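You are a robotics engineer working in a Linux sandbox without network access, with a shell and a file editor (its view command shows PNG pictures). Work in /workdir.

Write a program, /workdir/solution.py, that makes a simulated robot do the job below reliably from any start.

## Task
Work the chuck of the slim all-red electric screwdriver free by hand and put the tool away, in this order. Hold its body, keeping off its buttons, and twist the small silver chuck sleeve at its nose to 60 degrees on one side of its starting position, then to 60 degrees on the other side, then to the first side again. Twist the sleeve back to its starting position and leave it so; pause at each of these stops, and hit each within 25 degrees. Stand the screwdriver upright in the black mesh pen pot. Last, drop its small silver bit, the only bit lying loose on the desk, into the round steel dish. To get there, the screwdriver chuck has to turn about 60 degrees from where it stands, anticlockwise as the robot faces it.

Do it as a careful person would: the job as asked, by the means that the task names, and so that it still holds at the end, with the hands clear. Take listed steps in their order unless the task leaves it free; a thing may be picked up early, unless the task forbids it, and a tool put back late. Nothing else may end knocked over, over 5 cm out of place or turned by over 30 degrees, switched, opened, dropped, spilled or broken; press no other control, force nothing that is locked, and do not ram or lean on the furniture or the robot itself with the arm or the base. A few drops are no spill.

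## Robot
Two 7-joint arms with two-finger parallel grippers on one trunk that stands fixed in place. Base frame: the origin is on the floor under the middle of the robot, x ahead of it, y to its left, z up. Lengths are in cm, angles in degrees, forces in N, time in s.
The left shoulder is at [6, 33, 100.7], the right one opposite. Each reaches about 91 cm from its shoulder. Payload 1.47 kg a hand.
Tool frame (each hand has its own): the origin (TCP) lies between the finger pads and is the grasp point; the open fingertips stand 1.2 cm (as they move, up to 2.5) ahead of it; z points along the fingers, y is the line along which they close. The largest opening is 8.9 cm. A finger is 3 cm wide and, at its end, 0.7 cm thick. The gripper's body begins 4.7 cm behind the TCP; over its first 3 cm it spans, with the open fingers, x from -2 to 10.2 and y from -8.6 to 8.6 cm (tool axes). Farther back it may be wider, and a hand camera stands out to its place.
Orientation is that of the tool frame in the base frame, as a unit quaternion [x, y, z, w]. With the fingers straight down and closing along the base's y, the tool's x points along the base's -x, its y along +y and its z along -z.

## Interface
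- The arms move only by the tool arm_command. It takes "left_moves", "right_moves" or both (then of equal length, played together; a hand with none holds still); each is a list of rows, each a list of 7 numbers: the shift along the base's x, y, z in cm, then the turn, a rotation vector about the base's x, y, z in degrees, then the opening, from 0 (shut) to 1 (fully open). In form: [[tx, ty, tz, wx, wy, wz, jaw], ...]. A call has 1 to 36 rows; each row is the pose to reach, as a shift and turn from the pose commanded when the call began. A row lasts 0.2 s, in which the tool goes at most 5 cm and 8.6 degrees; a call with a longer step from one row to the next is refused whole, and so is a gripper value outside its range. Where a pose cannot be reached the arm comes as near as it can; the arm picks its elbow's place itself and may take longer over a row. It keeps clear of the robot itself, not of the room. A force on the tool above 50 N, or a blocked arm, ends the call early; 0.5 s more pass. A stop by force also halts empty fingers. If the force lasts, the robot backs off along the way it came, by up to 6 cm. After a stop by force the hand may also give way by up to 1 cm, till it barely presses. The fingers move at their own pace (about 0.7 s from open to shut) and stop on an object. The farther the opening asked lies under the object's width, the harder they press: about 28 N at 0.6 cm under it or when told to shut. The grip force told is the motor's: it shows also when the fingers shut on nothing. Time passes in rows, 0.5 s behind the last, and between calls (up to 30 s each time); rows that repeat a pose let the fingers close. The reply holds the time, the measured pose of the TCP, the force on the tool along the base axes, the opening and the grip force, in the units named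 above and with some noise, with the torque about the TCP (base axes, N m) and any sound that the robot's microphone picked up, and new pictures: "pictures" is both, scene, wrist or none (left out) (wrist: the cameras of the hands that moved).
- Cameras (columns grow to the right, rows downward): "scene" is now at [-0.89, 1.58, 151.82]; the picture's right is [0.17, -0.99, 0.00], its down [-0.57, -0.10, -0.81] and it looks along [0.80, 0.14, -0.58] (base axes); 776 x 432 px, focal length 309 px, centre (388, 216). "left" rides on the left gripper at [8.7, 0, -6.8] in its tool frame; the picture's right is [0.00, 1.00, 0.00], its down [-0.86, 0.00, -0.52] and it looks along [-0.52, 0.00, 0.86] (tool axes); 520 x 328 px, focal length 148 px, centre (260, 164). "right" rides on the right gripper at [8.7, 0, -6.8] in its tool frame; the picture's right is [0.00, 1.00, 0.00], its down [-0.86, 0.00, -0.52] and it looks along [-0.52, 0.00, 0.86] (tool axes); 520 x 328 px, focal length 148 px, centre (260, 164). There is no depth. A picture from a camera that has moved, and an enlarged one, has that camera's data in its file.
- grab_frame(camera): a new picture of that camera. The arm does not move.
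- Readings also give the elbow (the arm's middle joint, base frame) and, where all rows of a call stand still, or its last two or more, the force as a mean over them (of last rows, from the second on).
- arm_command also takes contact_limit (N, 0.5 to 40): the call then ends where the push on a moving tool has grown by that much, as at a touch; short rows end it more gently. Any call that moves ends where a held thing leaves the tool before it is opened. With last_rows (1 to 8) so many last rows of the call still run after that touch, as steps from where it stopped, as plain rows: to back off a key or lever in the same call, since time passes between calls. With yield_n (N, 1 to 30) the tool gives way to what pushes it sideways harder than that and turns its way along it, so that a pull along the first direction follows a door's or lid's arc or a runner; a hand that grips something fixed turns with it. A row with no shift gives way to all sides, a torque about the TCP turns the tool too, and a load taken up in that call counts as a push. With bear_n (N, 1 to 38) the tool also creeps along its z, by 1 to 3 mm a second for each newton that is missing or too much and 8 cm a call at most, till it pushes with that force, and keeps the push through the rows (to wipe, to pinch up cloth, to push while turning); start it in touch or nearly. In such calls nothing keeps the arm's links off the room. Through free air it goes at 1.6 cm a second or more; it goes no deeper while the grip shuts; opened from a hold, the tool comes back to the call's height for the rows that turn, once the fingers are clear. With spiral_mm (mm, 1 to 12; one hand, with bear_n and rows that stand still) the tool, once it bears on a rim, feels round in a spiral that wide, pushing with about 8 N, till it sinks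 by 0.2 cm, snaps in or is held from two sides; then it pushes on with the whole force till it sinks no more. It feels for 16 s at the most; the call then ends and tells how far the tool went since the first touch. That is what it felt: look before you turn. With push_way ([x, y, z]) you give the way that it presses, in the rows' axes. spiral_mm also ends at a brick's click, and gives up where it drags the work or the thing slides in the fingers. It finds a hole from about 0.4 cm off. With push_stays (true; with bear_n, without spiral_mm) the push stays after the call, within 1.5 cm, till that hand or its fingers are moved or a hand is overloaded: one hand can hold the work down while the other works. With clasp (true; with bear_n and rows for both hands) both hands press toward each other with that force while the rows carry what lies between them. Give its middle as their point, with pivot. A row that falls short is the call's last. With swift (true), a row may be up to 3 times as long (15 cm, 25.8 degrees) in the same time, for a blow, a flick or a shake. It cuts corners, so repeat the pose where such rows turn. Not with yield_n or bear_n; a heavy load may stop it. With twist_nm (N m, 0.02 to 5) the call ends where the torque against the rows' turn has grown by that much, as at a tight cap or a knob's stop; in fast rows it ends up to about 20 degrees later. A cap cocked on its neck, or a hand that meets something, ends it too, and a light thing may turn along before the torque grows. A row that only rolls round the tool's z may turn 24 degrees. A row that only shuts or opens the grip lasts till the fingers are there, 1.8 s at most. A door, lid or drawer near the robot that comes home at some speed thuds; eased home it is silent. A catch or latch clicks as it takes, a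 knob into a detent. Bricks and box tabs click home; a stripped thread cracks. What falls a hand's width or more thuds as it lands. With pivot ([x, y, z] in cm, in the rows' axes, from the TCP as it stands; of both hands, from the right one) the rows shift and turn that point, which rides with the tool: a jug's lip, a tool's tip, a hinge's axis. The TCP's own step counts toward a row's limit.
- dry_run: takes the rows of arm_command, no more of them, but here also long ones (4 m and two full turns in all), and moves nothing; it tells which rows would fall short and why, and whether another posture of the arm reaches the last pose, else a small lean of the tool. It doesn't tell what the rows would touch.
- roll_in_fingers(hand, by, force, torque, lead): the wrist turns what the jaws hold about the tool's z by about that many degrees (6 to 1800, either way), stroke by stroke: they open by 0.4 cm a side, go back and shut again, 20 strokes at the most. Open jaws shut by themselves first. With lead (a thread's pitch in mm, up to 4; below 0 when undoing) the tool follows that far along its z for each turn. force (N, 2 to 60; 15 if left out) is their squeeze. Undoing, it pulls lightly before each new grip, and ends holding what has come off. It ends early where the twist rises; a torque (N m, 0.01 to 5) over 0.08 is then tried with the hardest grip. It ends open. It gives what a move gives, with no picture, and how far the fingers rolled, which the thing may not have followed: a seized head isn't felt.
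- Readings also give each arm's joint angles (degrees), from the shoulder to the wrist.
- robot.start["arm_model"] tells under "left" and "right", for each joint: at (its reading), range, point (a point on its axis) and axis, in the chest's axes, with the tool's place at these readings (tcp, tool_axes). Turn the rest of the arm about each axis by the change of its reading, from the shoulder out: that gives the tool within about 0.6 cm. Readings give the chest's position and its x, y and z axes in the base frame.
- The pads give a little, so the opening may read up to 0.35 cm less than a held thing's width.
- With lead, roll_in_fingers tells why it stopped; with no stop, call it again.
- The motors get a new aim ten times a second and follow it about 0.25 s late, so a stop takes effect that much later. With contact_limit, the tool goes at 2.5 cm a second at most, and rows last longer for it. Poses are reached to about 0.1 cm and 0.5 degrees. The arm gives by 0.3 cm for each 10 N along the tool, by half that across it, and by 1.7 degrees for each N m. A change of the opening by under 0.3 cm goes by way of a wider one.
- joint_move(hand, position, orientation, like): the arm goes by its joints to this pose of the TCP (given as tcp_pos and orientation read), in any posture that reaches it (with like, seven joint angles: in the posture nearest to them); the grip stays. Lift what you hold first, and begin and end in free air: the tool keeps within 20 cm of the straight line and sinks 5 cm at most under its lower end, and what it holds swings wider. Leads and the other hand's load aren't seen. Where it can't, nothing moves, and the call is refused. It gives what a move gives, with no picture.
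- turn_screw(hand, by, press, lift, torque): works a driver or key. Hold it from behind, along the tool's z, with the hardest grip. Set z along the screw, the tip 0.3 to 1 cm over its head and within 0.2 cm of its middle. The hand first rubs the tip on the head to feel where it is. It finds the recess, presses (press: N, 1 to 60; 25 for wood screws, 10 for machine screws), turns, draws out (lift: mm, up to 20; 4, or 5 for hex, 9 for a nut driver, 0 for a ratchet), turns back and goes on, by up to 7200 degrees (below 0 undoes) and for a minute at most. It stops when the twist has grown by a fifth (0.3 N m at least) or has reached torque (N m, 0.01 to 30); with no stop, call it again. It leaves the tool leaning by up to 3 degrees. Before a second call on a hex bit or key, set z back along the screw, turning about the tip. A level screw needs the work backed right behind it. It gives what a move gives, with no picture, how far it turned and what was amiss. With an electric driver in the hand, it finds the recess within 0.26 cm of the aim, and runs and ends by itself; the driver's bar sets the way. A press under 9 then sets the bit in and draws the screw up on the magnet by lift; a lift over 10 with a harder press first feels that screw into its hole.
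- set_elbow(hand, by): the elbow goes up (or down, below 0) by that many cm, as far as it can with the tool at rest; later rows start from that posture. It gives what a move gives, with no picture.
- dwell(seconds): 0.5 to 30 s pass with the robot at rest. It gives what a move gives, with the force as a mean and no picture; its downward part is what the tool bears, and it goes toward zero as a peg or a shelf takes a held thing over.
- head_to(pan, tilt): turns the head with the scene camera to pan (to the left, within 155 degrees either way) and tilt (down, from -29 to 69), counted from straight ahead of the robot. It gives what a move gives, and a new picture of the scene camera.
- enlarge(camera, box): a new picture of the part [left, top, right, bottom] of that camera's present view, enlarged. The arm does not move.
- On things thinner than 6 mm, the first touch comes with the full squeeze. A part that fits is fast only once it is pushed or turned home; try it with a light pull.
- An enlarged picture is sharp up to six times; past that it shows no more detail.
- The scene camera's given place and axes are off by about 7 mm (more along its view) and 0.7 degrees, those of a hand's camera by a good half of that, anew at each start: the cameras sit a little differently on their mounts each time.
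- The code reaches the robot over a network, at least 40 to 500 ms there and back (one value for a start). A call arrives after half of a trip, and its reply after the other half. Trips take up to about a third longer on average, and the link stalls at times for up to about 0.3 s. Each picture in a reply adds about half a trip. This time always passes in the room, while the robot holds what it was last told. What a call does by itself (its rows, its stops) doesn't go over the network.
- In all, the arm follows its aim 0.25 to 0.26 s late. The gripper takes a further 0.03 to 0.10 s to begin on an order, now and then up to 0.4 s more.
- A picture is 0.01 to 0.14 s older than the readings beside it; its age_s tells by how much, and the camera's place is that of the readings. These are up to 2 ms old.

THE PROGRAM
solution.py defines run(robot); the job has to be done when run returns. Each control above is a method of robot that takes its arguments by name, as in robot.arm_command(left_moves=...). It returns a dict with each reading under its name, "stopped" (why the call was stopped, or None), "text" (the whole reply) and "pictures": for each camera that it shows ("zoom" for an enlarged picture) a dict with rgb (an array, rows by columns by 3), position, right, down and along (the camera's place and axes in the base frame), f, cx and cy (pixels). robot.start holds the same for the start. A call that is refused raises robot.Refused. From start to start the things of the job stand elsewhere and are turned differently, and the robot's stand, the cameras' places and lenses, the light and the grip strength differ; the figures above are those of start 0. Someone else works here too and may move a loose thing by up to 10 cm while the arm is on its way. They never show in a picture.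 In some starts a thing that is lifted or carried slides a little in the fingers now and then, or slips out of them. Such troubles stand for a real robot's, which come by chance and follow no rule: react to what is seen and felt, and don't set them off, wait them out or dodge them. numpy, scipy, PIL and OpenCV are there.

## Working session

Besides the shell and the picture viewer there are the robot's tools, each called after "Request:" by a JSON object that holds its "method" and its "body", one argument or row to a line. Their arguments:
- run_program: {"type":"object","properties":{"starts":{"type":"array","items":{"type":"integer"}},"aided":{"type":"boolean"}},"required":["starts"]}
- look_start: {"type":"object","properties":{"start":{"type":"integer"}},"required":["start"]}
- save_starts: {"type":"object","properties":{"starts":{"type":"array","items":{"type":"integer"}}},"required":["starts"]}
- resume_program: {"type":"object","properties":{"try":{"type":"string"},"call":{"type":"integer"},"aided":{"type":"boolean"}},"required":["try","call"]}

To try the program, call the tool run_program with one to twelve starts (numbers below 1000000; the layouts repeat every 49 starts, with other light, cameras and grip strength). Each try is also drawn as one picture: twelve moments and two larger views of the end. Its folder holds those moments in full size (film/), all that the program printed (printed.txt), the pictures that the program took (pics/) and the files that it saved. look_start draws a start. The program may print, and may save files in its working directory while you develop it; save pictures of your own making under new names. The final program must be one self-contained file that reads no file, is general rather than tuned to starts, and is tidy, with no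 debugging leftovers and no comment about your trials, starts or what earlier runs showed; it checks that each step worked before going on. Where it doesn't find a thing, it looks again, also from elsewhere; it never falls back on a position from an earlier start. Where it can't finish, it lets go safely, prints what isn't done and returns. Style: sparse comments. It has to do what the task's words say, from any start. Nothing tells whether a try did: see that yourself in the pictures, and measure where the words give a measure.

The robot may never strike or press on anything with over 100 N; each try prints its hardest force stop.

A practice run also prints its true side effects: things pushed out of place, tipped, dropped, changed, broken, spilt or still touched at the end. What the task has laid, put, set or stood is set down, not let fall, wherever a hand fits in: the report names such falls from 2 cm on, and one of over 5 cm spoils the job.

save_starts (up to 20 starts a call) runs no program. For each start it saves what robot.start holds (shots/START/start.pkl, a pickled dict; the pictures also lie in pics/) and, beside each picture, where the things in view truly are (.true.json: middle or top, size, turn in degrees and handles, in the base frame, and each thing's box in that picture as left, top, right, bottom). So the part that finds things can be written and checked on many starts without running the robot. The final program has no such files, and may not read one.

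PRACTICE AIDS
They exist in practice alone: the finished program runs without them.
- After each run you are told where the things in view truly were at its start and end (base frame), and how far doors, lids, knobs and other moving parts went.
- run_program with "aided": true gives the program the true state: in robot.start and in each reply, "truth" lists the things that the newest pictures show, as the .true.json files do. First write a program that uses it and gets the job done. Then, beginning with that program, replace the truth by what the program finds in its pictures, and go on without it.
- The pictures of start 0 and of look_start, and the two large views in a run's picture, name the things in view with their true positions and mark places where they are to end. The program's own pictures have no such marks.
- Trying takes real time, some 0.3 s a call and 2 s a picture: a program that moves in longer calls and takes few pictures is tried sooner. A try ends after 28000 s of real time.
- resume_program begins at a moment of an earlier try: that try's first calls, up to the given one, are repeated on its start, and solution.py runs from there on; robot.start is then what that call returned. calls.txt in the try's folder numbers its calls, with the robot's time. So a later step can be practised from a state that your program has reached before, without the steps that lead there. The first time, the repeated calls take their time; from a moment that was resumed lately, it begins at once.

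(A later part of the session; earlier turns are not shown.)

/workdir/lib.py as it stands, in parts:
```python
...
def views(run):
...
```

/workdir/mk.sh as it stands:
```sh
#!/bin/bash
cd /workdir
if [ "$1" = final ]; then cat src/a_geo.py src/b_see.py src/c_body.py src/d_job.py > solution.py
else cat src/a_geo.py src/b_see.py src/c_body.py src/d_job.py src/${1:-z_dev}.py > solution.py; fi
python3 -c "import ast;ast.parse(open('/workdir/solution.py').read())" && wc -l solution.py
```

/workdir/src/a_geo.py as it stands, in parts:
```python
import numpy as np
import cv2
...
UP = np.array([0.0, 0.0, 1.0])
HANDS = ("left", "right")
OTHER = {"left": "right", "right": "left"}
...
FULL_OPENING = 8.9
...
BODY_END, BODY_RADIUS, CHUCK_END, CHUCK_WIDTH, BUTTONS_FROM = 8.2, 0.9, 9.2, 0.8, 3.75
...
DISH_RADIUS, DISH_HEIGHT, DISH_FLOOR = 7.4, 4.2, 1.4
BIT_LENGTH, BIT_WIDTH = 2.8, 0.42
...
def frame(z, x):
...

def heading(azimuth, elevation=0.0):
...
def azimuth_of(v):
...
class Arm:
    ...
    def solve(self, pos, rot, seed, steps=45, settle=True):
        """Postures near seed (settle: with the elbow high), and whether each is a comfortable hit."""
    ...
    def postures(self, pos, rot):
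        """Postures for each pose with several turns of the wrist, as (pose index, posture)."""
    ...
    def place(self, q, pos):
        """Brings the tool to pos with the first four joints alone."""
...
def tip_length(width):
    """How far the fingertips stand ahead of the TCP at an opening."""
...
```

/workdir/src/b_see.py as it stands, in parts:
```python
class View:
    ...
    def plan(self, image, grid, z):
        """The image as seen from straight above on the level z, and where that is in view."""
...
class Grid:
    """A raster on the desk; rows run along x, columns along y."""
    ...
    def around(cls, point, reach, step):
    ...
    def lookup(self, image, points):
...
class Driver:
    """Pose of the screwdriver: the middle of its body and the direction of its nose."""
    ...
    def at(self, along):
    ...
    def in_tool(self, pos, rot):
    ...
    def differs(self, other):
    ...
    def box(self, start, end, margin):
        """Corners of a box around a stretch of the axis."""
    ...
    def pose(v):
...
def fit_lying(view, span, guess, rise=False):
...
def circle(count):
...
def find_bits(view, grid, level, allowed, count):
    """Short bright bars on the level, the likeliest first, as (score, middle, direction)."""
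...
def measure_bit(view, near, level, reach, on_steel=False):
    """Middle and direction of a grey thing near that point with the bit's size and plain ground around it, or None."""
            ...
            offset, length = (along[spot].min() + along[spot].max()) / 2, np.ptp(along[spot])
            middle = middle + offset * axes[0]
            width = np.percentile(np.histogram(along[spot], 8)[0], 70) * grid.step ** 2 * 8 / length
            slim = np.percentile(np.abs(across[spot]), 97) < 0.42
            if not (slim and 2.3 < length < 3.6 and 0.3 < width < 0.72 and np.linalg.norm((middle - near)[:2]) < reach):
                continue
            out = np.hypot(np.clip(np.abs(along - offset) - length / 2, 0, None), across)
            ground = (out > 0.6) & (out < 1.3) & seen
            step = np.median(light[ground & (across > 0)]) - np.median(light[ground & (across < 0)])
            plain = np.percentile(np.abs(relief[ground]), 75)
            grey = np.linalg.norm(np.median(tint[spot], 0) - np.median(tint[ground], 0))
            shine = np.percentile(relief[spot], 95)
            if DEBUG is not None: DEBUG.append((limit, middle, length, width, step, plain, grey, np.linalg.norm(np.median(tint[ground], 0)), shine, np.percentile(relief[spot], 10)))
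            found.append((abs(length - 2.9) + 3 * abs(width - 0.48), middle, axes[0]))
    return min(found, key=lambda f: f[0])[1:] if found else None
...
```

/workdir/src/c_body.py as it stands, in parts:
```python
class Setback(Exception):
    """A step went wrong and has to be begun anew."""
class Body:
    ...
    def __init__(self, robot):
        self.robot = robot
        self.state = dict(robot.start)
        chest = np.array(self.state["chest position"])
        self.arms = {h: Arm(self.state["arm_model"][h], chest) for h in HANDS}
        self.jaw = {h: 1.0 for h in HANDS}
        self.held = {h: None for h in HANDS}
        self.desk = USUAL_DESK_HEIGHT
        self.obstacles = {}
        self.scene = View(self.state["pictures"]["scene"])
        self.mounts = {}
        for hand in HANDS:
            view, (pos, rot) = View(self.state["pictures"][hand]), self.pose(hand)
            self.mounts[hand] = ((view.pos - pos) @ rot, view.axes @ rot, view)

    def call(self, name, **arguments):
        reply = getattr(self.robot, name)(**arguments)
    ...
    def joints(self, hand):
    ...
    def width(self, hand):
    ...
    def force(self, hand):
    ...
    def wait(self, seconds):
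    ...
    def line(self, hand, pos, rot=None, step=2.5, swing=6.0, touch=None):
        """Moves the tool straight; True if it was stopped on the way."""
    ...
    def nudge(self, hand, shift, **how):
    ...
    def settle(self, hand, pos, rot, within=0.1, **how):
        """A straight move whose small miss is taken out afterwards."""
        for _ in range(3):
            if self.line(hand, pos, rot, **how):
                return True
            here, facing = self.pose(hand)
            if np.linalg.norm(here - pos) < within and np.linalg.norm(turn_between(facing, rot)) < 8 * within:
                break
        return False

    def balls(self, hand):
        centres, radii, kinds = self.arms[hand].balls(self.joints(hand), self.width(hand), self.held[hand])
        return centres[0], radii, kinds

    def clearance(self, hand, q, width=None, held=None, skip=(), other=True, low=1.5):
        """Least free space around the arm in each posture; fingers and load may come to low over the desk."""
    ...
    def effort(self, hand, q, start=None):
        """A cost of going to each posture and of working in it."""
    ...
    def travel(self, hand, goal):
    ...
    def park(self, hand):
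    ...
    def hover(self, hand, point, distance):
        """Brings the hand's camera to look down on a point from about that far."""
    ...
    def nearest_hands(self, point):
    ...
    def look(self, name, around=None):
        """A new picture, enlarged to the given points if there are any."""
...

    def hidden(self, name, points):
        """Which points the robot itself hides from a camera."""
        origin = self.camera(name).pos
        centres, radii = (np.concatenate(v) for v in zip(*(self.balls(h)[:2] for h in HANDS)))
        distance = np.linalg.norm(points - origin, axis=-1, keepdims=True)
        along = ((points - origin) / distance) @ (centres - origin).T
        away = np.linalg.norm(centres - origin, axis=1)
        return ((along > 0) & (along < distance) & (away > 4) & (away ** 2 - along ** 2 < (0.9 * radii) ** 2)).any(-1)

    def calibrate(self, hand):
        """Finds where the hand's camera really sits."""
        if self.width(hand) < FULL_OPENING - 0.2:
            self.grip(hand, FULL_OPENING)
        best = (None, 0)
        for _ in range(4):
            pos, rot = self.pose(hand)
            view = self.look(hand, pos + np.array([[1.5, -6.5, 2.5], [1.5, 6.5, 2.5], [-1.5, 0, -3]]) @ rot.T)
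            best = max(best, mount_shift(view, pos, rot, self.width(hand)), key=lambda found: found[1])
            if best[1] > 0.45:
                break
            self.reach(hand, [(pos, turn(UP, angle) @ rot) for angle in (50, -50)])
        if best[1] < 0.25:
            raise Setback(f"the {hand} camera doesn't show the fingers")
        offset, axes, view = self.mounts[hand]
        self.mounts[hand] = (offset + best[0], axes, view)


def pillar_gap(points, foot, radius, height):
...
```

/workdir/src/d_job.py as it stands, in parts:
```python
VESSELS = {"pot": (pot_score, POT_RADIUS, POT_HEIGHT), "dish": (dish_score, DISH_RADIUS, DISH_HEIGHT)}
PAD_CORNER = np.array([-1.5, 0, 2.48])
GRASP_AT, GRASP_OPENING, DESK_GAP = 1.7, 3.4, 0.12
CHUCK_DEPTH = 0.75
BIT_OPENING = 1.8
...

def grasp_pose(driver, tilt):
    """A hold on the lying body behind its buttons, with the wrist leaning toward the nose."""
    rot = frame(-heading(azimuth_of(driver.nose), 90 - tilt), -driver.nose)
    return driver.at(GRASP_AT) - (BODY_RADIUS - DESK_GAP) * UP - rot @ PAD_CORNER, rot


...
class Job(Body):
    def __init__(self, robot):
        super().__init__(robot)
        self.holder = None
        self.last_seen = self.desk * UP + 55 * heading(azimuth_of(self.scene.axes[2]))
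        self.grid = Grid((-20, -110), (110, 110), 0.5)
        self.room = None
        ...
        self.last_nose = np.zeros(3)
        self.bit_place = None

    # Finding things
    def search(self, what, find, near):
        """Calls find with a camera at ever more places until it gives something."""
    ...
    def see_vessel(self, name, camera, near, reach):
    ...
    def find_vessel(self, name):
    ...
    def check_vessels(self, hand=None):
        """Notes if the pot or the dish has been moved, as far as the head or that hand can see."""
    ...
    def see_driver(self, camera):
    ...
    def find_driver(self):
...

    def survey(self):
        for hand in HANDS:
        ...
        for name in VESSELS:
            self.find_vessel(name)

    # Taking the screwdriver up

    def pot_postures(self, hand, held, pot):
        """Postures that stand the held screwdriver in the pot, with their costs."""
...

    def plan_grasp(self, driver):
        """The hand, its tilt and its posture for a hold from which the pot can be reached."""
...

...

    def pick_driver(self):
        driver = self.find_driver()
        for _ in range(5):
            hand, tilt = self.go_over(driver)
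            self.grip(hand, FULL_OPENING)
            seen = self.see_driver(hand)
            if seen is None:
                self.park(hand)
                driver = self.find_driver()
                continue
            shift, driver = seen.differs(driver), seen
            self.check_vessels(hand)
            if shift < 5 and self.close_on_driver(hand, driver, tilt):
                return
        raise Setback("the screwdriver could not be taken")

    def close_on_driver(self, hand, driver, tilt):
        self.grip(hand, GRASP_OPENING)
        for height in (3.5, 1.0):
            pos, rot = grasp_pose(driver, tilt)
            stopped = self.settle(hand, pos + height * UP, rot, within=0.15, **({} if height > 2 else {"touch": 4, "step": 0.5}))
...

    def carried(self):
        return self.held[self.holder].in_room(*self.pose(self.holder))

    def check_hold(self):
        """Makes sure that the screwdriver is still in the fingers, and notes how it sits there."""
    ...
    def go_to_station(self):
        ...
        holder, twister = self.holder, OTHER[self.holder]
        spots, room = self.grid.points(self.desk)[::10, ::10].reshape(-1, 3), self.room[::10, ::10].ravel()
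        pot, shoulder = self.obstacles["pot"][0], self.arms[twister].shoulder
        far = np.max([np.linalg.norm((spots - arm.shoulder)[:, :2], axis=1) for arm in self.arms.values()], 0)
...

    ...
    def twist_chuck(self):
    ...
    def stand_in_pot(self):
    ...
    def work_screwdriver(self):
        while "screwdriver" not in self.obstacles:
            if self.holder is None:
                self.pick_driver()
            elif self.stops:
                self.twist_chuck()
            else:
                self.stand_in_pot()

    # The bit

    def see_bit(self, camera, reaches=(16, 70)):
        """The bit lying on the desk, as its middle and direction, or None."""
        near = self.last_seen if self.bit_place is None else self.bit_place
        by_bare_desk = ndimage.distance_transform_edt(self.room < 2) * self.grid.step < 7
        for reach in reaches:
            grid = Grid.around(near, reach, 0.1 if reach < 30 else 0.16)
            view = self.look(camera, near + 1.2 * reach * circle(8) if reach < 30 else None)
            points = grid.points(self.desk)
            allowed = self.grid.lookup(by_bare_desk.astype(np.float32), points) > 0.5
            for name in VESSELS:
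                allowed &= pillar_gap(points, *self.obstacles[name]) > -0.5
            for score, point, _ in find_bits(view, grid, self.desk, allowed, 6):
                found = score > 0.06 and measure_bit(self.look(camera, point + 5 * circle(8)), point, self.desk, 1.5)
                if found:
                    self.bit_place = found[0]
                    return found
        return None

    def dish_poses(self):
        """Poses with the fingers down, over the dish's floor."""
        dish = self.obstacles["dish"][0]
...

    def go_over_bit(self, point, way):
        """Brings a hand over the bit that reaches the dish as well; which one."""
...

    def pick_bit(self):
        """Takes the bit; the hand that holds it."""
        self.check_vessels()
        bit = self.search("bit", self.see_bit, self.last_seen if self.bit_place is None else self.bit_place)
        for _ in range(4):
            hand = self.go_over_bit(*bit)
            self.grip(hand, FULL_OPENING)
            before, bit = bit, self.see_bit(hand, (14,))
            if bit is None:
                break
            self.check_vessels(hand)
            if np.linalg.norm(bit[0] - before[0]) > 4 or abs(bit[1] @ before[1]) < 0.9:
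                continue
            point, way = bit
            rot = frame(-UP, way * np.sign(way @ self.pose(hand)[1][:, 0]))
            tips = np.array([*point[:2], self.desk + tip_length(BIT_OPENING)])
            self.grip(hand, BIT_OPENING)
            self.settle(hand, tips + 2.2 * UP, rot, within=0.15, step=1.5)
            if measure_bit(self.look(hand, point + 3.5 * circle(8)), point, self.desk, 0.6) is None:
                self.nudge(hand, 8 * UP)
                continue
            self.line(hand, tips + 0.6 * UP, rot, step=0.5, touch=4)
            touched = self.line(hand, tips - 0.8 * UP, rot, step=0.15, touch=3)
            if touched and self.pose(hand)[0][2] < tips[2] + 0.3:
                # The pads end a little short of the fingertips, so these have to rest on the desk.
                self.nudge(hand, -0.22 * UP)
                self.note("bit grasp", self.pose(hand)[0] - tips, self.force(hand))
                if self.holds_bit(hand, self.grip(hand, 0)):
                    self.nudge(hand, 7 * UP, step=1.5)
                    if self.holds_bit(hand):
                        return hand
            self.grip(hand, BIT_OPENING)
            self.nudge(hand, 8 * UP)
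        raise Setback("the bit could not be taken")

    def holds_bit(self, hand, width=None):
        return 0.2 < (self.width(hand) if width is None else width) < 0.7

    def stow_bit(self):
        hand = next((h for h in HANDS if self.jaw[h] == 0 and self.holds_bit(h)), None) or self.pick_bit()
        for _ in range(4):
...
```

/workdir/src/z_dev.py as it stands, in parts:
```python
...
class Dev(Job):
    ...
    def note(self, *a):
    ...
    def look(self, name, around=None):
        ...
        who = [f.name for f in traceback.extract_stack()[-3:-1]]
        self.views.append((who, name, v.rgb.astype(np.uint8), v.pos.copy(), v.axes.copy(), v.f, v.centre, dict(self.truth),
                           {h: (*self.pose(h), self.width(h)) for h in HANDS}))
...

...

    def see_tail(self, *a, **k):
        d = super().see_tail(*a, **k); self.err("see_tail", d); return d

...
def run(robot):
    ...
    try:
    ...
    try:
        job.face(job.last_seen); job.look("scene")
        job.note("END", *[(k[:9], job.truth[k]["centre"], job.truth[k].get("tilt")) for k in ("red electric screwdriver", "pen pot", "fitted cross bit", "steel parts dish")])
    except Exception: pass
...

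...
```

```bash
cd /workdir && python3 - <<'E'
import re
def sub(path, old, new, n=1):
    s=open(path).read(); assert s.count(old)>=1,(path,old); open(path,'w').write(s.replace(old,new,n))
B,C,D='src/b_see.py','src/c_body.py','src/d_job.py'
s=open(B).read()
i=s.index("            step = np.median(light[ground"); 
s=s[:i]+'''            ground_tint = np.median(tint[ground], 0)
            grey = np.linalg.norm(ground_tint) < 0.42 and np.linalg.norm(np.median(tint[spot], 0) - ground_tint) < 0.2
            stands_out = np.percentile(np.abs(relief[spot]) if on_steel else relief[spot], 95) > 0.3
            if grey and stands_out and np.percentile(np.abs(relief[ground]), 75) < 0.14:
                found.append((abs(length - 2.9) + 3 * abs(width - 0.48), middle, axes[0]))
    return min(found, key=lambda f: f[0])[1:] if found else None
'''
open(B,'w').write(s)
s=open(C).read()
i,k=s.index("    def hidden("),s.index("    def calibrate(")
s=s[:i]+s[k:]
open(C,'w').write(s)
sub(C,'''        if best[1] < 0.25:
            raise Setback(f"the {hand} camera doesn't show the fingers")
        offset, axes, view = self.mounts[hand]
        self.mounts[hand] = (offset + best[0], axes, view)''','''        offset, axes, view = self.mounts[hand]
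        self.mounts[hand] = (offset + best[0], axes, view)''')
sub(C,"best = (None, 0)","best = (np.zeros(3), 0.25)")

sub(D,'''PAD_CORNER = np.array([-1.5, 0, 2.48])
GRASP_AT, GRASP_OPENING, DESK_GAP = 1.7, 3.4, 0.12
''','''PAD_CORNERS = np.array([[-1.5, 0, 2.48], [1.5, 0, 2.48]])
GRASP_OPENING, DESK_GAP = 3.4, 0.12
# Grips on the lying body: the wrist's tilt toward the nose, and where along the body the pads end.
WORKING_GRIPS = [(tilt, 1.7) for tilt in (35, 42, 29)]
MOVING_GRIPS = [(tilt, along) for tilt in (0, 15, -20, 35, 50) for along in (1.7, -0.5, -2.5, -4.0)]
''')
sub(D,'''def grasp_pose(driver, tilt):
    """A hold on the lying body behind its buttons, with the wrist leaning toward the nose."""
    rot = frame(-heading(azimuth_of(driver.nose), 90 - tilt), -driver.nose)
    return driver.at(GRASP_AT) - (BODY_RADIUS - DESK_GAP) * UP - rot @ PAD_CORNER, rot
''','''def grasp_pose(driver, tilt, along):
    rot = frame(-heading(azimuth_of(driver.nose), 90 - tilt), -driver.nose)
    corners = PAD_CORNERS @ rot.T
    return driver.at(along) - (BODY_RADIUS - DESK_GAP) * UP - [*corners[0, :2], corners[:, 2].min()], rot
''')
s=open(D).read()
i,k=s.index("    def plan_grasp("),s.index("    def carried(")
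s=s[:i]+'''    def grasp_plans(self, driver, working):
        """Hands, grips and postures for the lying screwdriver, the best first; a working grip also serves for the pot."""
        plans = []
        for grip, hand in itertools.product(WORKING_GRIPS if working else MOVING_GRIPS, HANDS):
            pos, rot = grasp_pose(driver, *grip)
            _, q = self.arms[hand].postures(pos, rot)
            if not len(q):
                continue
            room = self.clearance(hand, q, GRASP_OPENING, other=False, low=-1.5)
            cost = self.effort(hand, q) + np.clip(1.5 - room, 0, None)
            if not working:
                cost += 3 * np.clip(2.5 - room, 0, None) + 0.02 * abs(grip[0]) - 0.3 * grip[1]
            elif room.max() > 0.2:
                later = self.pot_postures(hand, driver.in_tool(pos, rot), self.obstacles["pot"][0])[1]
                cost += later.min(initial=np.inf) + 0.3 * abs(grip[0] - WORKING_GRIPS[0][0])
            plans += [(c, hand, grip, posture) for c, posture, r in zip(cost, q, room) if r > 0.2 and np.isfinite(c)]
        return sorted(plans, key=lambda plan: plan[0])

    def go_over(self, driver):
        """Brings a hand over the screwdriver; the hand and its grip."""
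        for working in (True, False):
            for _, hand, grip, q in self.grasp_plans(driver, working)[:6]:
                pos, rot = grasp_pose(driver, *grip)
                self.park(OTHER[hand])
                above, good = self.arms[hand].solve(pos + 12 * UP, rot, q, steps=25, settle=False)
                if good[0] and self.travel(hand, above[0]):
                    return hand, grip
        raise Setback("the screwdriver is out of reach")

    def see_tail(self, hand, driver, along):
        return fit_lying(self.look(hand, driver.box(-BODY_END, 1, 2.2)), (-99, along - 2.7), driver)

    def pick_driver(self):
        driver = self.find_driver()
        for _ in range(5):
            hand, grip = self.go_over(driver)
            self.grip(hand, FULL_OPENING)
            seen = self.see_driver(hand)
            if seen is None:
                self.park(hand)
                driver = self.find_driver()
                continue
            shift, driver = seen.differs(driver), seen
            self.check_vessels(hand)
            low, good = self.arms[hand].solve(*grasp_pose(driver, *grip), self.joints(hand), steps=25, settle=False)
            clear = good[0] and self.clearance(hand, low, GRASP_OPENING, low=-1.5)[0] > 0
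            self.note("grip", hand, grip, shift, clear)
            if shift < 5 and clear and self.close_on_driver(hand, driver, grip):
                return
        raise Setback("the screwdriver could not be taken")

    def close_on_driver(self, hand, driver, grip):
        self.grip(hand, GRASP_OPENING)
        pos, rot = grasp_pose(driver, *grip)
        self.line(hand, pos + 11 * UP, rot)
        for height, allowed in ((3.5, 1.5), (1.0, 0.6)):
            pos, rot = grasp_pose(driver, *grip)
            stopped = self.settle(hand, pos + height * UP, rot, within=0.15, touch=4, step=0.5)
            seen = None if stopped else self.see_tail(hand, driver, grip[1])
            if seen is None or seen.differs(driver) > allowed:
                self.nudge(hand, (12 - height) * UP)
                return False
            driver = seen
        pos, rot = grasp_pose(driver, *grip)
        self.line(hand, pos + 0.8 * UP, rot)
        touched = self.line(hand, pos - 1.2 * UP, rot, step=0.15, touch=3)
        here, facing = self.pose(hand)
        level = (here + PAD_CORNERS @ facing.T)[:, 2].min()
        self.note("touch level", level, "seen", driver.middle[2] - BODY_RADIUS)
        self.nudge(hand, DESK_GAP * UP)
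        if not touched or not 1.3 < self.grip(hand, 0) < 2.1:
            self.grip(hand, GRASP_OPENING)
            self.nudge(hand, 11 * UP)
            return False
        self.desk = level
        held = Driver([*driver.middle[:2], level + BODY_RADIUS], driver.nose).in_tool(*self.pose(hand))
        self.holder, self.held[hand] = hand, Driver(held.middle * [1, 0, 1], held.nose * [1, 0, 1])
        self.last_nose, self.doubts = np.zeros(3), 0
        self.nudge(hand, 3 * UP, step=0.7)
        if grip in WORKING_GRIPS:
            self.check_hold()
        return True

    def hold_will_do(self):
        """Whether the pads are clear of the buttons and the pot can be reached with the present hold."""
        held = self.held[self.holder]
        pads_end = (PAD_CORNERS[0, 0] - held.middle[0]) / held.nose[0]
        return self.doubts < 2 and pads_end < BUTTONS_FROM and len(self.pot_postures(self.holder, held, self.obstacles["pot"][0])[0]) > 0

    def free_spots(self):
        """Points on the desk, 5 cm apart."""
        return self.grid.points(self.desk)[::10, ::10].reshape(-1, 3)

    def room_at(self, points):
        room = self.grid.lookup(self.room, points)
        for thing in self.obstacles.values():
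            room = np.minimum(room, pillar_gap(points, *thing))
        return room

    def lay_down(self):
        """Lays the screwdriver on bare desk, where it can be taken with a working grip."""
        hand, held, now = self.holder, self.held[self.holder], self.carried()
        arm, pot = self.arms[hand], self.obstacles["pot"][0]
        self.check_vessels()
        spots = self.free_spots()
        places = []
        for spot in spots[self.room_at(spots) > 3]:
            for nose in (heading(azimuth_of(-spot) + a) for a in (0, 30, -30, 60, -60)):
                driver = Driver(spot + BODY_RADIUS * UP, nose)
                axis = driver.at(np.linspace(-BODY_END, BODY_END, 7))
                room = self.room_at(axis).min()
                if self.bit_place is not None:
                    room = min(room, np.linalg.norm(axis - self.bit_place, axis=1).min() - 2)
                if room > 1:
                    crowded = np.clip(6 - room, 0, None) + np.clip(20 - np.linalg.norm(axis - pot, axis=1).min(), 0, None)
                    places.append((crowded + 0.1 * driver.differs(now) + 0.2 * max(np.hypot(*spot[:2]) - 62, 0), driver))
        plans = []
        for cost, driver in sorted(places, key=lambda place: place[0])[:25]:
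            rot = frame(driver.nose, np.cross(driver.nose, UP)) @ frame(held.nose, np.eye(3)[1]).T
            pos = driver.middle - rot @ held.middle
            _, q = arm.postures(pos + 3 * UP, rot)
            if len(q) and arm.solve(pos - UP, rot, q[0], steps=20, settle=False)[1][0]:
                again = self.grasp_plans(driver, True)
                costs = cost + self.effort(hand, q) + (again[0][0] if again else 50)
                plans += [(c, posture, driver, pos, rot) for c, posture in zip(costs, q) if self.clearance(hand, posture)[0] > 1]
                if again and len(plans) > 8:
                    break
        for _, q, driver, pos, rot in sorted(plans, key=lambda plan: plan[0]):
            if self.travel(hand, q):
                self.note("lay", driver.__dict__)
                self.line(hand, pos - 1.5 * UP, rot, step=0.25, touch=3)
                self.grip(hand, GRASP_OPENING)
                self.holder, self.held[hand] = None, None
                self.last_seen = driver.middle - BODY_RADIUS * UP
                self.nudge(hand, 10 * UP, step=1.5)
                self.park(hand)
                return
        raise Setback("there is no place to lay the screwdriver down")

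'''+s[k:]
open(D,'w').write(s)
sub(D,'''        spots, room = self.grid.points(self.desk)[::10, ::10].reshape(-1, 3), self.room[::10, ::10].ravel()
''','''        spots = self.free_spots()
        room = self.grid.lookup(self.room, spots)
''')
sub(D,'''        while "screwdriver" not in self.obstacles:
            if self.holder is None:
                self.pick_driver()
            elif self.stops:
                self.twist_chuck()
            else:
                self.stand_in_pot()
''','''        for _ in range(3):
            if self.holder is None:
                self.pick_driver()
            if self.hold_will_do():
                break
            self.lay_down()
        else:
            raise Setback("there is no hold on the screwdriver that reaches the pot")
        if self.stops:
            self.twist_chuck()
        self.stand_in_pot()
''')
sub(D,'''        for hand in HANDS:
            self.calibrate(hand)
        for hand in HANDS:
            self.park(hand)
        driver = self.find_driver()''','''        for hand in HANDS:
            self.park(hand)
        driver = self.find_driver()''')
sub(D,'''    def survey(self):''','''    def prepare(self):
        for hand in HANDS:
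            self.calibrate(hand)

    def survey(self):''')
sub(D,'''            self.find_vessel(name)

''','''            self.find_vessel(name)
        self.see_bit("scene")

''')
sub(D,'''        self.bit_place = None
''','''        self.doubts = 0
        self.bit_place = None
        self.bit_hand = None
        self.bit_moved = False
''')
s=open(D).read()
i,k=s.index("    def see_bit("),s.index("    def dish_poses(")
s=s[:i]+'''    def see_bit(self, camera, reaches=(16, 70)):
        """The bit lying on the desk, as its middle and direction, or None."""
        near = self.last_seen if self.bit_place is None else self.bit_place
        by_bare_desk = ndimage.distance_transform_edt(self.room < 2) * self.grid.step < 7
        for reach in reaches[self.bit_place is None:]:
            grid = Grid.around(near, reach, 0.1 if reach < 30 else 0.16)
            view = self.look(camera, near + 1.2 * reach * circle(8) if reach < 30 else None)
            points = grid.points(self.desk)
            allowed = self.grid.lookup(by_bare_desk.astype(np.float32), points) > 0.5
            for foot, radius, height in (self.obstacles[name] for name in VESSELS):
                for share in np.linspace(0, height, 4) / (view.pos[2] - self.desk):
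                    allowed &= np.linalg.norm((points + share * (view.pos - points) - foot)[..., :2], axis=-1) > radius - 0.5
            for score, point, _ in find_bits(view, grid, self.desk, allowed, 6):
                found = score > 0.06 and measure_bit(self.look(camera, point + 5 * circle(8)), point, self.desk, 1.5)
                if found:
                    self.bit_place = found[0]
                    return found
        return None

'''+s[k:]
i=s.index("    def pick_bit(")
s=s[:i]+'''    def pick_bit(self):
        self.check_vessels()
        bit = self.search("bit", self.see_bit, self.last_seen if self.bit_place is None else self.bit_place)
        for _ in range(5):
            hand = self.go_over_bit(*bit)
            self.grip(hand, FULL_OPENING)
            before, bit = bit, self.see_bit(hand, (14,))
            if bit is None:
                break
            self.check_vessels(hand)
            if np.linalg.norm(bit[0] - before[0]) < 4 and abs(bit[1] @ before[1]) > 0.9 and self.close_on_bit(hand, *bit):
                return
        raise Setback("the bit could not be taken")

    def close_on_bit(self, hand, point, way):
        rot = frame(-UP, way * np.sign(way @ self.pose(hand)[1][:, 0]))
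        tips = np.array([*point[:2], self.desk + tip_length(BIT_OPENING)])
        self.grip(hand, BIT_OPENING)
        self.line(hand, tips + 9 * UP, rot)
        stopped = self.settle(hand, tips + 2.2 * UP, rot, within=0.15, step=0.5, touch=4)
        if not stopped and measure_bit(self.look(hand, point + 3.5 * circle(8)), point, self.desk, 0.6):
            self.line(hand, tips + 0.6 * UP, rot, step=0.5, touch=4)
            touched = self.line(hand, tips - 0.8 * UP, rot, step=0.15, touch=3)
            if touched and self.pose(hand)[0][2] < tips[2] + 0.3:
                # The pads end a little short of the fingertips, so these have to rest on the desk.
                self.nudge(hand, -0.22 * UP)
                self.note("bit grasp", self.pose(hand)[0] - tips, self.force(hand))
                self.grip(hand, 0)
                self.note("bit shut", self.width(hand), self.force(hand))
                if self.holds_bit(hand):
                    self.bit_hand = hand
                    self.nudge(hand, 7 * UP, step=1.5)
                    self.check_bit()
                    return True
                self.grip(hand, BIT_OPENING)
        self.line(hand, tips + 10 * UP)
        return False

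    def holds_bit(self, hand):
        return 0.2 < self.width(hand) < 0.7

    def check_bit(self):
        if not self.holds_bit(self.bit_hand):
            raise Setback("the bit slipped out")

    def lower_bit(self, level):
        """Sets the held bit down on a level under the hand."""
        hand = self.bit_hand
        floor = np.array([*self.pose(hand)[0][:2], level + tip_length(BIT_WIDTH)])
        touched = self.line(hand, floor + 0.8 * UP, step=0.5, touch=4) or self.line(hand, floor - 0.6 * UP, step=0.15, touch=3)
        self.note("dish touch", touched, self.pose(hand)[0] - floor, self.width(hand))
        self.check_bit()
        if self.pose(hand)[0][2] > floor[2] + 0.7:
            self.nudge(hand, 6 * UP)
            raise Setback("the bit met something on its way down")
        self.nudge(hand, 0.15 * UP)
        self.grip(hand, 2.2)
        self.bit_hand, self.bit_moved = None, True
        self.nudge(hand, 8 * UP, step=1.5)

    def shows_in_dish(self, hand):
        dish = self.obstacles["dish"][0] + DISH_FLOOR * UP
        return measure_bit(self.look(hand, dish + DISH_RADIUS * circle(12)), dish, dish[2], DISH_RADIUS - 1, on_steel=True) is not None

    def bit_in_dish(self):
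        """Looks into the dish from two heights."""
        for distance in (14, 20):
            dish = self.obstacles["dish"][0]
            hand = next((h for h in self.nearest_hands(dish) if self.hover(h, dish, distance)), None)
            if hand:
                self.grip(hand, FULL_OPENING)
                found = self.see_vessel("dish", hand, dish, 13) is not None and self.shows_in_dish(hand)
                self.park(hand)
                if found:
                    return True
        return False

    def stow_bit(self):
        if self.bit_hand is None:
            if self.bit_moved and self.bit_in_dish():
                return
            self.pick_bit()
        hand = self.bit_hand
        for _ in range(4):
            if self.reach(hand, self.dish_poses(), costs=np.repeat([0, 2], 12)) is None:
                raise Setback("the dish is out of reach")
            dish = self.see_vessel("dish", hand, self.obstacles["dish"][0], 13)
            self.check_bit()
            if dish is None:
                self.find_vessel("dish")
            elif np.linalg.norm((dish - self.pose(hand)[0])[:2]) < 3.2:
                break
        else:
            raise Setback("the dish doesn't show under the hand")
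        self.lower_bit(self.desk + DISH_FLOOR)
        if not self.shows_in_dish(hand):
            raise Setback("the bit doesn't show in the dish")
        self.park(hand)

    # Setbacks

    def recover(self):
        """Notes what has been lost and draws the empty hands back from the work."""
        self.wait(1.0)
        self.doubts += 1
        if self.holder and self.width(self.holder) < 1.2:
            self.last_seen = np.array([*self.carried().middle[:2], self.desk])
            self.held[self.holder], self.holder = None, None
        if self.bit_hand and not self.holds_bit(self.bit_hand):
            self.bit_place = np.array([*self.pose(self.bit_hand)[0][:2], self.desk])
            self.bit_hand, self.bit_moved = None, True
        for hand in HANDS:
            if hand not in (self.holder, self.bit_hand):
                pos, rot = self.pose(hand)
                if self.width(hand) < 2:
                    self.grip(hand, 3.0)
                if pos[2] < self.desk + 26:
                    self.nudge(hand, 3 * UP - 6 * rot[:, 2], step=1.0)
                self.park(hand)

    def let_go(self):
        """Sets down what is still held."""
        if self.holder:
            self.lay_down()
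        if self.bit_hand:
            spots = self.free_spots()
            spots = spots[self.room_at(spots) > 4]
            spots = spots[np.argsort(np.linalg.norm(spots - self.pose(self.bit_hand)[0], axis=1))[:6]]
            self.reach(self.bit_hand, [(spot + 9 * UP, frame(-UP, heading(a))) for spot in spots for a in range(0, 360, 90)])
            self.lower_bit(self.desk)
        for hand in HANDS:
            self.park(hand)

    def attempt(self, step, tries):
        for number in range(tries):
            try:
                if number:
                    self.recover()
                step()
                return True
            except Exception as trouble:
                self.trouble(trouble)
        return False

    def trouble(self, trouble):
        print(f"Setback: {trouble}.")

    def carry_out(self):
        steps = ((self.prepare, 2), (self.survey, 2), (self.work_screwdriver, 7), (self.stow_bit, 6))
        if all(self.attempt(*step) for step in steps):
            print("The chuck is worked free, the screwdriver stands in the pot and the bit lies in the dish.")
            return
        self.attempt(self.recover, 1)
        self.attempt(self.let_go, 3)
        left = ["twist the chuck"] * bool(self.stops) + ["stand the screwdriver in the pot"] * ("screwdriver" not in self.obstacles)
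        print("Not done: " + ", ".join(left + ["drop the bit into the dish"]) + ".")


def run(robot):
    Job(robot).carry_out()
'''
open(D,'w').write(s)
sub('src/a_geo.py','import numpy as np','import itertools\n\nimport numpy as np')

Z='src/z_dev.py'
s=open(Z).read()
i,k=s.index("    def pick_driver"),s.index("    try:\n        job.face")
s=s[:i]+'''    def pick_driver(self):
        super().pick_driver(); self.note("picked", self.holder)

    def trouble(self, t):
        self.note("SETBACK", t if isinstance(t, Setback) else "Error " + traceback.format_exc()[-600:], [(h, round(self.width(h), 2), self.pose(h)[0]) for h in HANDS])
        super().trouble(t)

    def recover(self):
        self.wait(1.0)
        for c in (self.holder or self.bit_hand, "scene"):
            if c: self.look(c)
        self.note("TRUTH", *[(k[:9], self.truth[k]["centre"], self.truth[k].get("tilt"), self.truth[k].get("yaw")) for k in ("red electric screwdriver", "fitted cross bit") if k in self.truth])
        super().recover()


def run(robot):
    job = Dev(robot)
    job.carry_out()
    job.note("cpu", time.process_time())
'''+s[k:]
s=s.replace('def see_tail(self, *a, **k)','def see_tail(self, *a, **k)')
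s=s.replace('''        self.views.append((who, name, v.rgb.astype(np.uint8)''','''        self.views.append((who, name, v.rgb.astype(np.uint8)''')
open(Z,'w').write(s)
E
./mk.sh
```

```text
1549 solution.py
```

Request:
{"method": "run_program", "body": {
  "starts": [27,33,9,41,40,24],
  "aided": true
}}

```text
start 27: the program ran to its end; ended at 107 s after 126 calls; force stops 0; side effects: screwdriver is still touched; picture: runs/018_start27/film.png
truly, at the start (base frame, cm): red electric screwdriver middle [56.7, 1.4, 75.9], turned -158.0 degrees; pen pot top [52.6, -8.8, 75.4], turned 73.0 degrees; dish top [57.5, 24.8, 76.4], turned 97.0 degrees; pen pot middle [52.6, -8.8, 79.9], turned 73.0 degrees; steel parts dish middle [57.5, 24.8, 77.1], turned 97.0 degrees
truly, at the end (base frame, cm): red electric screwdriver middle [56.7, 1.4, 78.9], turned -159.0 degrees; pen pot top [52.6, -8.8, 75.4], turned 73.0 degrees; fitted cross bit middle [56.6, 15.0, 75.2], turned -90.0 degrees; dish top [57.5, 24.8, 76.4], turned 97.0 degrees; pen pot middle [52.6, -8.8, 79.9], turned 73.0 degrees; steel parts dish middle [57.5, 24.8, 77.1], turned 97.0 degrees; black wireless mouse middle [84.9, 8.2, 77.2], turned -86.0 degrees; small pocket drive middle [84.3, 14.3, 76.0], turned -77.0 degrees; keyboard enter key middle [85.2, 20.9, 77.4], slid to -0.0 (shut 0.0, open 0.3); marker pen middle [77.5, -26.0, 75.9], turned -84.0 degrees; square desk switch middle [91.4, 13.8, 76.2], turned -85.0 degrees; inner grey cable middle [95.4, 10.5, 75.8]; outer grey cable middle [96.9, 8.8, 75.8]; keyboard space key middle [81.5, 34.3, 77.1], slid to -0.0 (shut 0.0, open 0.3); drive adapter cable middle [75.7, 38.3, 75.5]; keyboard middle [86.3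, 32.1, 76.6], turned -91.0 degrees
truly, parts that move: screwdriver chuck turns from 0 (shut) to 360 (open) degrees: 0 at the start, 0 to 0 on the way, 0 at the end; screwdriver tighten button slides from 0 (shut) to 1 (open) mm: -0 at the start, -0 to -0 on the way, -0 at the end; screwdriver loosen button slides from 0 (shut) to 1 (open) mm: -0 at the start, -0 to -0 on the way, -0 at the end; keyboard second shift key slides from 0 (shut) to 3 (open) mm: -0 at the start, -0 to -0 on the way, -0 at the end; keyboard enter key slides from 0 (shut) to 3 (open) mm: -0 at the start, -0 to -0 on the way, -0 at the end; keyboard backspace key slides from 0 (shut) to 3 (open) mm: -0 at the start, -0 to -0 on the way, -0 at the end; keyboard right arrow key slides from 0 (shut) to 3 (open) mm: -0 at the start, -0 to -0 on the way, -0 at the end; keyboard down arrow key slides from 0 (shut) to 3 (open) mm: -0 at the start, -0 to -0 on the way, -0 at the end
Setback: there is no place to lay the screwdriver down.
Setback: there is no place to lay the screwdriver down.
Setback: there is no place to lay the screwdriver down.
Setback: there is no place to lay the screwdriver down.
Setback: there is no place to lay the screwdriver down.
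Setback: there is no place to lay the screwdriver down.
Setback: there is no place to lay the screwdriver down.
Setback: there is no place to lay the screwdriver down.
Setback: there is no place to lay the screwdriver down.
Setback: there is no place to lay the screwdriver down.
Not done: twist the chuck, stand the screwdriver in the pot, drop the bit into the dish.

start 33: the program ran to its end; ended at 243 s after 205 calls; force stops 0; side effects: none; picture: runs/018_start33/film.png
truly, at the start (base frame, cm): red electric screwdriver middle [55.6, 17.7, 75.9], turned 172.0 degrees; pen pot top [67.4, -3.2, 75.4], turned -74.0 degrees; dish top [63.6, 48.5, 76.4], turned 73.0 degrees; steel parts dish middle [63.6, 48.5, 77.1], turned 73.0 degrees; drive adapter cable middle [75.7, 43.3, 75.5]; pen pot middle [67.4, -3.2, 79.9], turned -74.0 degrees; keyboard space key middle [81.5, 39.3, 77.1], slid to -0.0 (shut 0.0, open 0.3); keyboard alt key middle [81.6, 46.4, 77.1], slid to -0.0 (shut 0.0, open 0.3); keyboard sys key middle [81.6, 48.8, 77.1], slid to -0.0 (shut 0.0, open 0.3); keyboard control key middle [81.6, 51.2, 77.1], slid to -0.0 (shut 0.0, open 0.3)
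truly, at the end (base frame, cm): red electric screwdriver middle [68.0, -4.3, 83.6], turned 47.0 degrees; pen pot top [67.4, -2.8, 75.4], turned -75.0 degrees; fitted cross bit middle [63.9, 50.0, 76.6], turned 120.0 degrees; dish top [63.6, 48.5, 76.4], turned 73.0 degrees
truly, parts that move: keyboard space key slides from 0 (shut) to 3 (open) mm: -0 at the start, -0 to -0 on the way, -0 at the end; keyboard alt key slides from 0 (shut) to 3 (open) mm: -0 at the start, -0 to -0 on the way, -0 at the end; keyboard sys key slides from 0 (shut) to 3 (open) mm: -0 at the start, -0 to -0 on the way, -0 at the end; keyboard control key slides from 0 (shut) to 3 (open) mm: -0 at the start, -0 to -0 on the way, -0 at the end; keyboard second alt key slides from 0 (shut) to 3 (open) mm: -0 at the start, -0 to -0 on the way, -0 at the end; keyboard fn key slides from 0 (shut) to 3 (open) mm: -0 at the start, -0 to -0 on the way, -0 at the end; keyboard v key slides from 0 (shut) to 3 (open) mm: -0 at the start, -0 to -0 on the way, -0 at the end; keyboard b key slides from 0 (shut) to 3 (open) mm: -0 at the start, -0 to -0 on the way, -0 at the end
The chuck is worked free, the screwdriver stands in the pot and the bit lies in the dish.

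start 9: the program ran to its end; ended at 116 s after 127 calls; force stops 0; side effects: screwdriver is still touched; picture: runs/018_start9/film.png
truly, at the start (base frame, cm): red electric screwdriver middle [63.6, -8.0, 75.9], turned 180.0 degrees; pen pot top [59.3, -18.6, 75.4], turned -139.0 degrees; dish top [55.4, 35.6, 76.4], turned -106.0 degrees; steel parts dish middle [55.4, 35.6, 77.1], turned -106.0 degrees; pen pot middle [59.3, -18.6, 79.9], turned -139.0 degrees
truly, at the end (base frame, cm): red electric screwdriver middle [63.7, -8.1, 79.0], turned 180.0 degrees; pen pot top [59.3, -18.6, 75.4], turned -139.0 degrees; fitted cross bit middle [56.6, 15.0, 75.2], turned -90.0 degrees; dish top [55.4, 35.6, 76.4], turned -106.0 degrees; pen pot middle [59.3, -18.6, 79.9], turned -139.0 degrees; marker pen middle [77.5, -26.0, 75.9], turned -84.0 degrees; black wireless mouse middle [84.9, 8.2, 77.2], turned -86.0 degrees; small pocket drive middle [84.3, 14.4, 76.0], turned -76.0 degrees; square desk switch middle [91.4, 13.9, 76.2], turned -85.0 degrees; keyboard enter key middle [85.2, 20.9, 77.4], slid to -0.0 (shut 0.0, open 0.3); inner grey cable middle [95.4, 10.6, 75.8]; outer grey cable middle [96.9, 8.8, 75.8]; mint earbud case lid middle [102.3, 8.2, 77.8], turned to -0.0 degrees (shut 0.0, open 125.0); folded blue wiping cloth middle [84.0, -48.5, 75.3], its own corners [[75.3, -42.1, 75.1], [75.3, -42.8, 75.3], [75.7, -42.6, 75.4], [76.1, -42.3, 75.6]], 27% lying open; steel parts dish middle [55.4, 35.6, 77.1], turned -106.0 degrees
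truly, parts that move: screwdriver chuck turns from 0 (shut) to 360 (open) degrees: 0 at the start, 0 to 0 on the way, 0 at the end; screwdriver tighten button slides from 0 (shut) to 1 (open) mm: -0 at the start, -0 to -0 on the way, -0 at the end; screwdriver loosen button slides from 0 (shut) to 1 (open) mm: -0 at the start, -0 to -0 on the way, -0 at the end; keyboard enter key slides from 0 (shut) to 3 (open) mm: -0 at the start, -0 to -0 on the way, -0 at the end; keyboard backspace key slides from 0 (shut) to 3 (open) mm: -0 at the start, -0 to -0 on the way, -0 at the end; mint earbud case lid turns from 0 (shut) to 125 (open) degrees: -0 at the start, -0 to -0 on the way, -0 at the end; mouse menu button slides from 0 (shut) to 1 (open) mm: -0 at the start, -0 to -0 on the way, -0 at the end; mouse wheel turns from 0 (shut) to 360 (open) degrees: 0 at the start, 0 to 0 on the way, 0 at the end
Setback: there is no place to lay the screwdriver down.
Setback: there is no place to lay the screwdriver down.
Setback: there is no place to lay the screwdriver down.
Setback: there is no place to lay the screwdriver down.
Setback: there is no place to lay the screwdriver down.
Setback: there is no place to lay the screwdriver down.
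Setback: there is no place to lay the screwdriver down.
Setback: there is no place to lay the screwdriver down.
Setback: there is no place to lay the screwdriver down.
Setback: there is no place to lay the screwdriver down.
Not done: twist the chuck, stand the screwdriver in the pot, drop the bit into the dish.

start 41: the program ran to its end; ended at 189 s after 150 calls; force stops 0; side effects: none; picture: runs/018_start41/film.png
truly, at the start (base frame, cm): red electric screwdriver middle [57.4, -13.0, 75.9], turned -169.0 degrees; pen pot top [61.4, -22.8, 75.4], turned -84.0 degrees; dish top [57.7, 36.7, 76.4], turned 43.0 degrees; steel parts dish middle [57.7, 36.7, 77.1], turned 43.0 degrees; pen pot middle [61.4, -22.8, 79.9], turned -84.0 degrees
truly, at the end (base frame, cm): red electric screwdriver middle [62.1, -22.4, 83.6], turned -102.0 degrees; pen pot top [61.4, -22.9, 75.4], turned -83.0 degrees; fitted cross bit middle [57.5, 36.6, 76.6], turned -60.0 degrees; dish top [57.7, 36.7, 76.4], turned 43.0 degrees
truly, parts that move: screwdriver chuck turns from 0 (shut) to 360 (open) degrees: 0 at the start, -60 to 60.1 on the way, 0.4 at the end; screwdriver tighten button slides from 0 (shut) to 1 (open) mm: -0 at the start, -0 to -0 on the way, -0 at the end; screwdriver loosen button slides from 0 (shut) to 1 (open) mm: -0 at the start, -0 to -0 on the way, -0 at the end; keyboard right arrow key slides from 0 (shut) to 3 (open) mm: -0 at the start, -0 to -0 on the way, -0 at the end; keyboard page down key slides from 0 (shut) to 3 (open) mm: -0 at the start, -0 to -0 on the way, -0 at the end; keyboard down arrow key slides from 0 (shut) to 3 (open) mm: -0 at the start, -0 to -0 on the way, -0 at the end; keyboard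 left arrow key slides from 0 (shut) to 3 (open) mm: -0 at the start, -0 to -0 on the way, -0 at the end; keyboard second control key slides from 0 (shut) to 3 (open) mm: -0 at the start, -0 to -0 on the way, -0 at the end
Setback: the bit doesn't show in the dish.
The chuck is worked free, the screwdriver stands in the pot and the bit lies in the dish.

start 40: the program ran to its end; ended at 234 s after 179 calls; force stops 0; side effects: none; picture: runs/018_start40/film.png
truly, at the start (base frame, cm): red electric screwdriver middle [67.4, 13.9, 75.9], turned -116.0 degrees; pen pot top [62.7, -3.2, 75.4], turned 153.0 degrees; dish top [61.0, 51.3, 76.4], turned -74.0 degrees; pen pot middle [62.7, -3.2, 79.9], turned 153.0 degrees
truly, at the end (base frame, cm): red electric screwdriver middle [63.6, -3.9, 83.6], turned 174.0 degrees; pen pot top [62.7, -3.2, 75.4], turned 153.0 degrees; fitted cross bit middle [60.9, 50.8, 76.6], turned 120.0 degrees; dish top [61.0, 51.3, 76.4], turned -74.0 degrees; steel parts dish middle [61.0, 51.3, 77.1], turned -74.0 degrees
truly, parts that move: screwdriver chuck turns from 0 (shut) to 360 (open) degrees: 0 at the start, -59.8 to 59.8 on the way, 0.2 at the end; screwdriver tighten button slides from 0 (shut) to 1 (open) mm: -0 at the start, -0 to -0 on the way, -0 at the end; screwdriver loosen button slides from 0 (shut) to 1 (open) mm: -0 at the start, -0 to -0 on the way, -0 at the end; keyboard right arrow key slides from 0 (shut) to 3 (open) mm: -0 at the start, -0 to -0 on the way, -0 at the end; mouse menu button slides from 0 (shut) to 1 (open) mm: -0 at the start, -0 to -0 on the way, -0 at the end; mouse main button slides from 0 (shut) to 1 (open) mm: -0 at the start, -0 to -0 on the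 way, -0 at the end; keyboard down arrow key slides from 0 (shut) to 3 (open) mm: -0 at the start, -0 to -0 on the way, -0 at the end; keyboard page down key slides from 0 (shut) to 3 (open) mm: -0 at the start, -0 to -0 on the way, -0 at the end
Setback: the bit doesn't show in the dish.
The chuck is worked free, the screwdriver stands in the pot and the bit lies in the dish.

start 24: the program ran to its end; ended at 228 s after 192 calls; force stops 0; side effects: none; picture: runs/018_start24/film.png
truly, at the start (base frame, cm): red electric screwdriver middle [61.4, 1.6, 75.9], turned -117.0 degrees; pen pot top [53.1, -14.3, 75.4], turned 10.0 degrees; dish top [58.9, 38.0, 76.4], turned 137.0 degrees; pen pot middle [53.1, -14.3, 79.9], turned 10.0 degrees; steel parts dish middle [58.9, 38.0, 77.1], turned 137.0 degrees; black adapter plug middle [79.5, -10.6, 75.4], turned -160.0 degrees; marker pen middle [77.5, -26.0, 75.9], turned -84.0 degrees
truly, at the end (base frame, cm): red electric screwdriver middle [53.4, -14.8, 83.6], turned 180.0 degrees; pen pot top [53.0, -13.9, 75.4], turned 9.0 degrees; fitted cross bit middle [58.7, 37.8, 76.6], turned -60.0 degrees; dish top [58.9, 38.0, 76.4], turned 137.0 degrees
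truly, parts that move: screwdriver chuck turns from 0 (shut) to 360 (open) degrees: 0 at the start, -60.1 to 59.9 on the way, -0.1 at the end; screwdriver loosen button slides from 0 (shut) to 1 (open) mm: -0 at the start, -0 to -0 on the way, -0 at the end; screwdriver tighten button slides from 0 (shut) to 1 (open) mm: -0 at the start, -0 to -0 on the way, -0 at the end; mouse menu button slides from 0 (shut) to 1 (open) mm: -0 at the start, -0 to -0 on the way, -0 at the end; keyboard second control key slides from 0 (shut) to 3 (open) mm: -0 at the start, -0 to -0 on the way, -0 at the end; keyboard enter key slides from 0 (shut) to 3 (open) mm: -0 at the start, -0 to -0 on the way, -0 at the end; keyboard fn key slides from 0 (shut) to 3 (open) mm: -0 at the start, -0 to -0 on the way, -0 at the end; keyboard backspace key slides from 0 (shut) to 3 (open) mm: -0 at the start, -0 to -0 on the way, -0 at the end
Setback: the left arm was stopped: stopped (left hand): the held thing left the tool; the commanded pose is now the measured one.
The chuck is worked free, the screwdriver stands in the pot and the bit lies in the dish.
```

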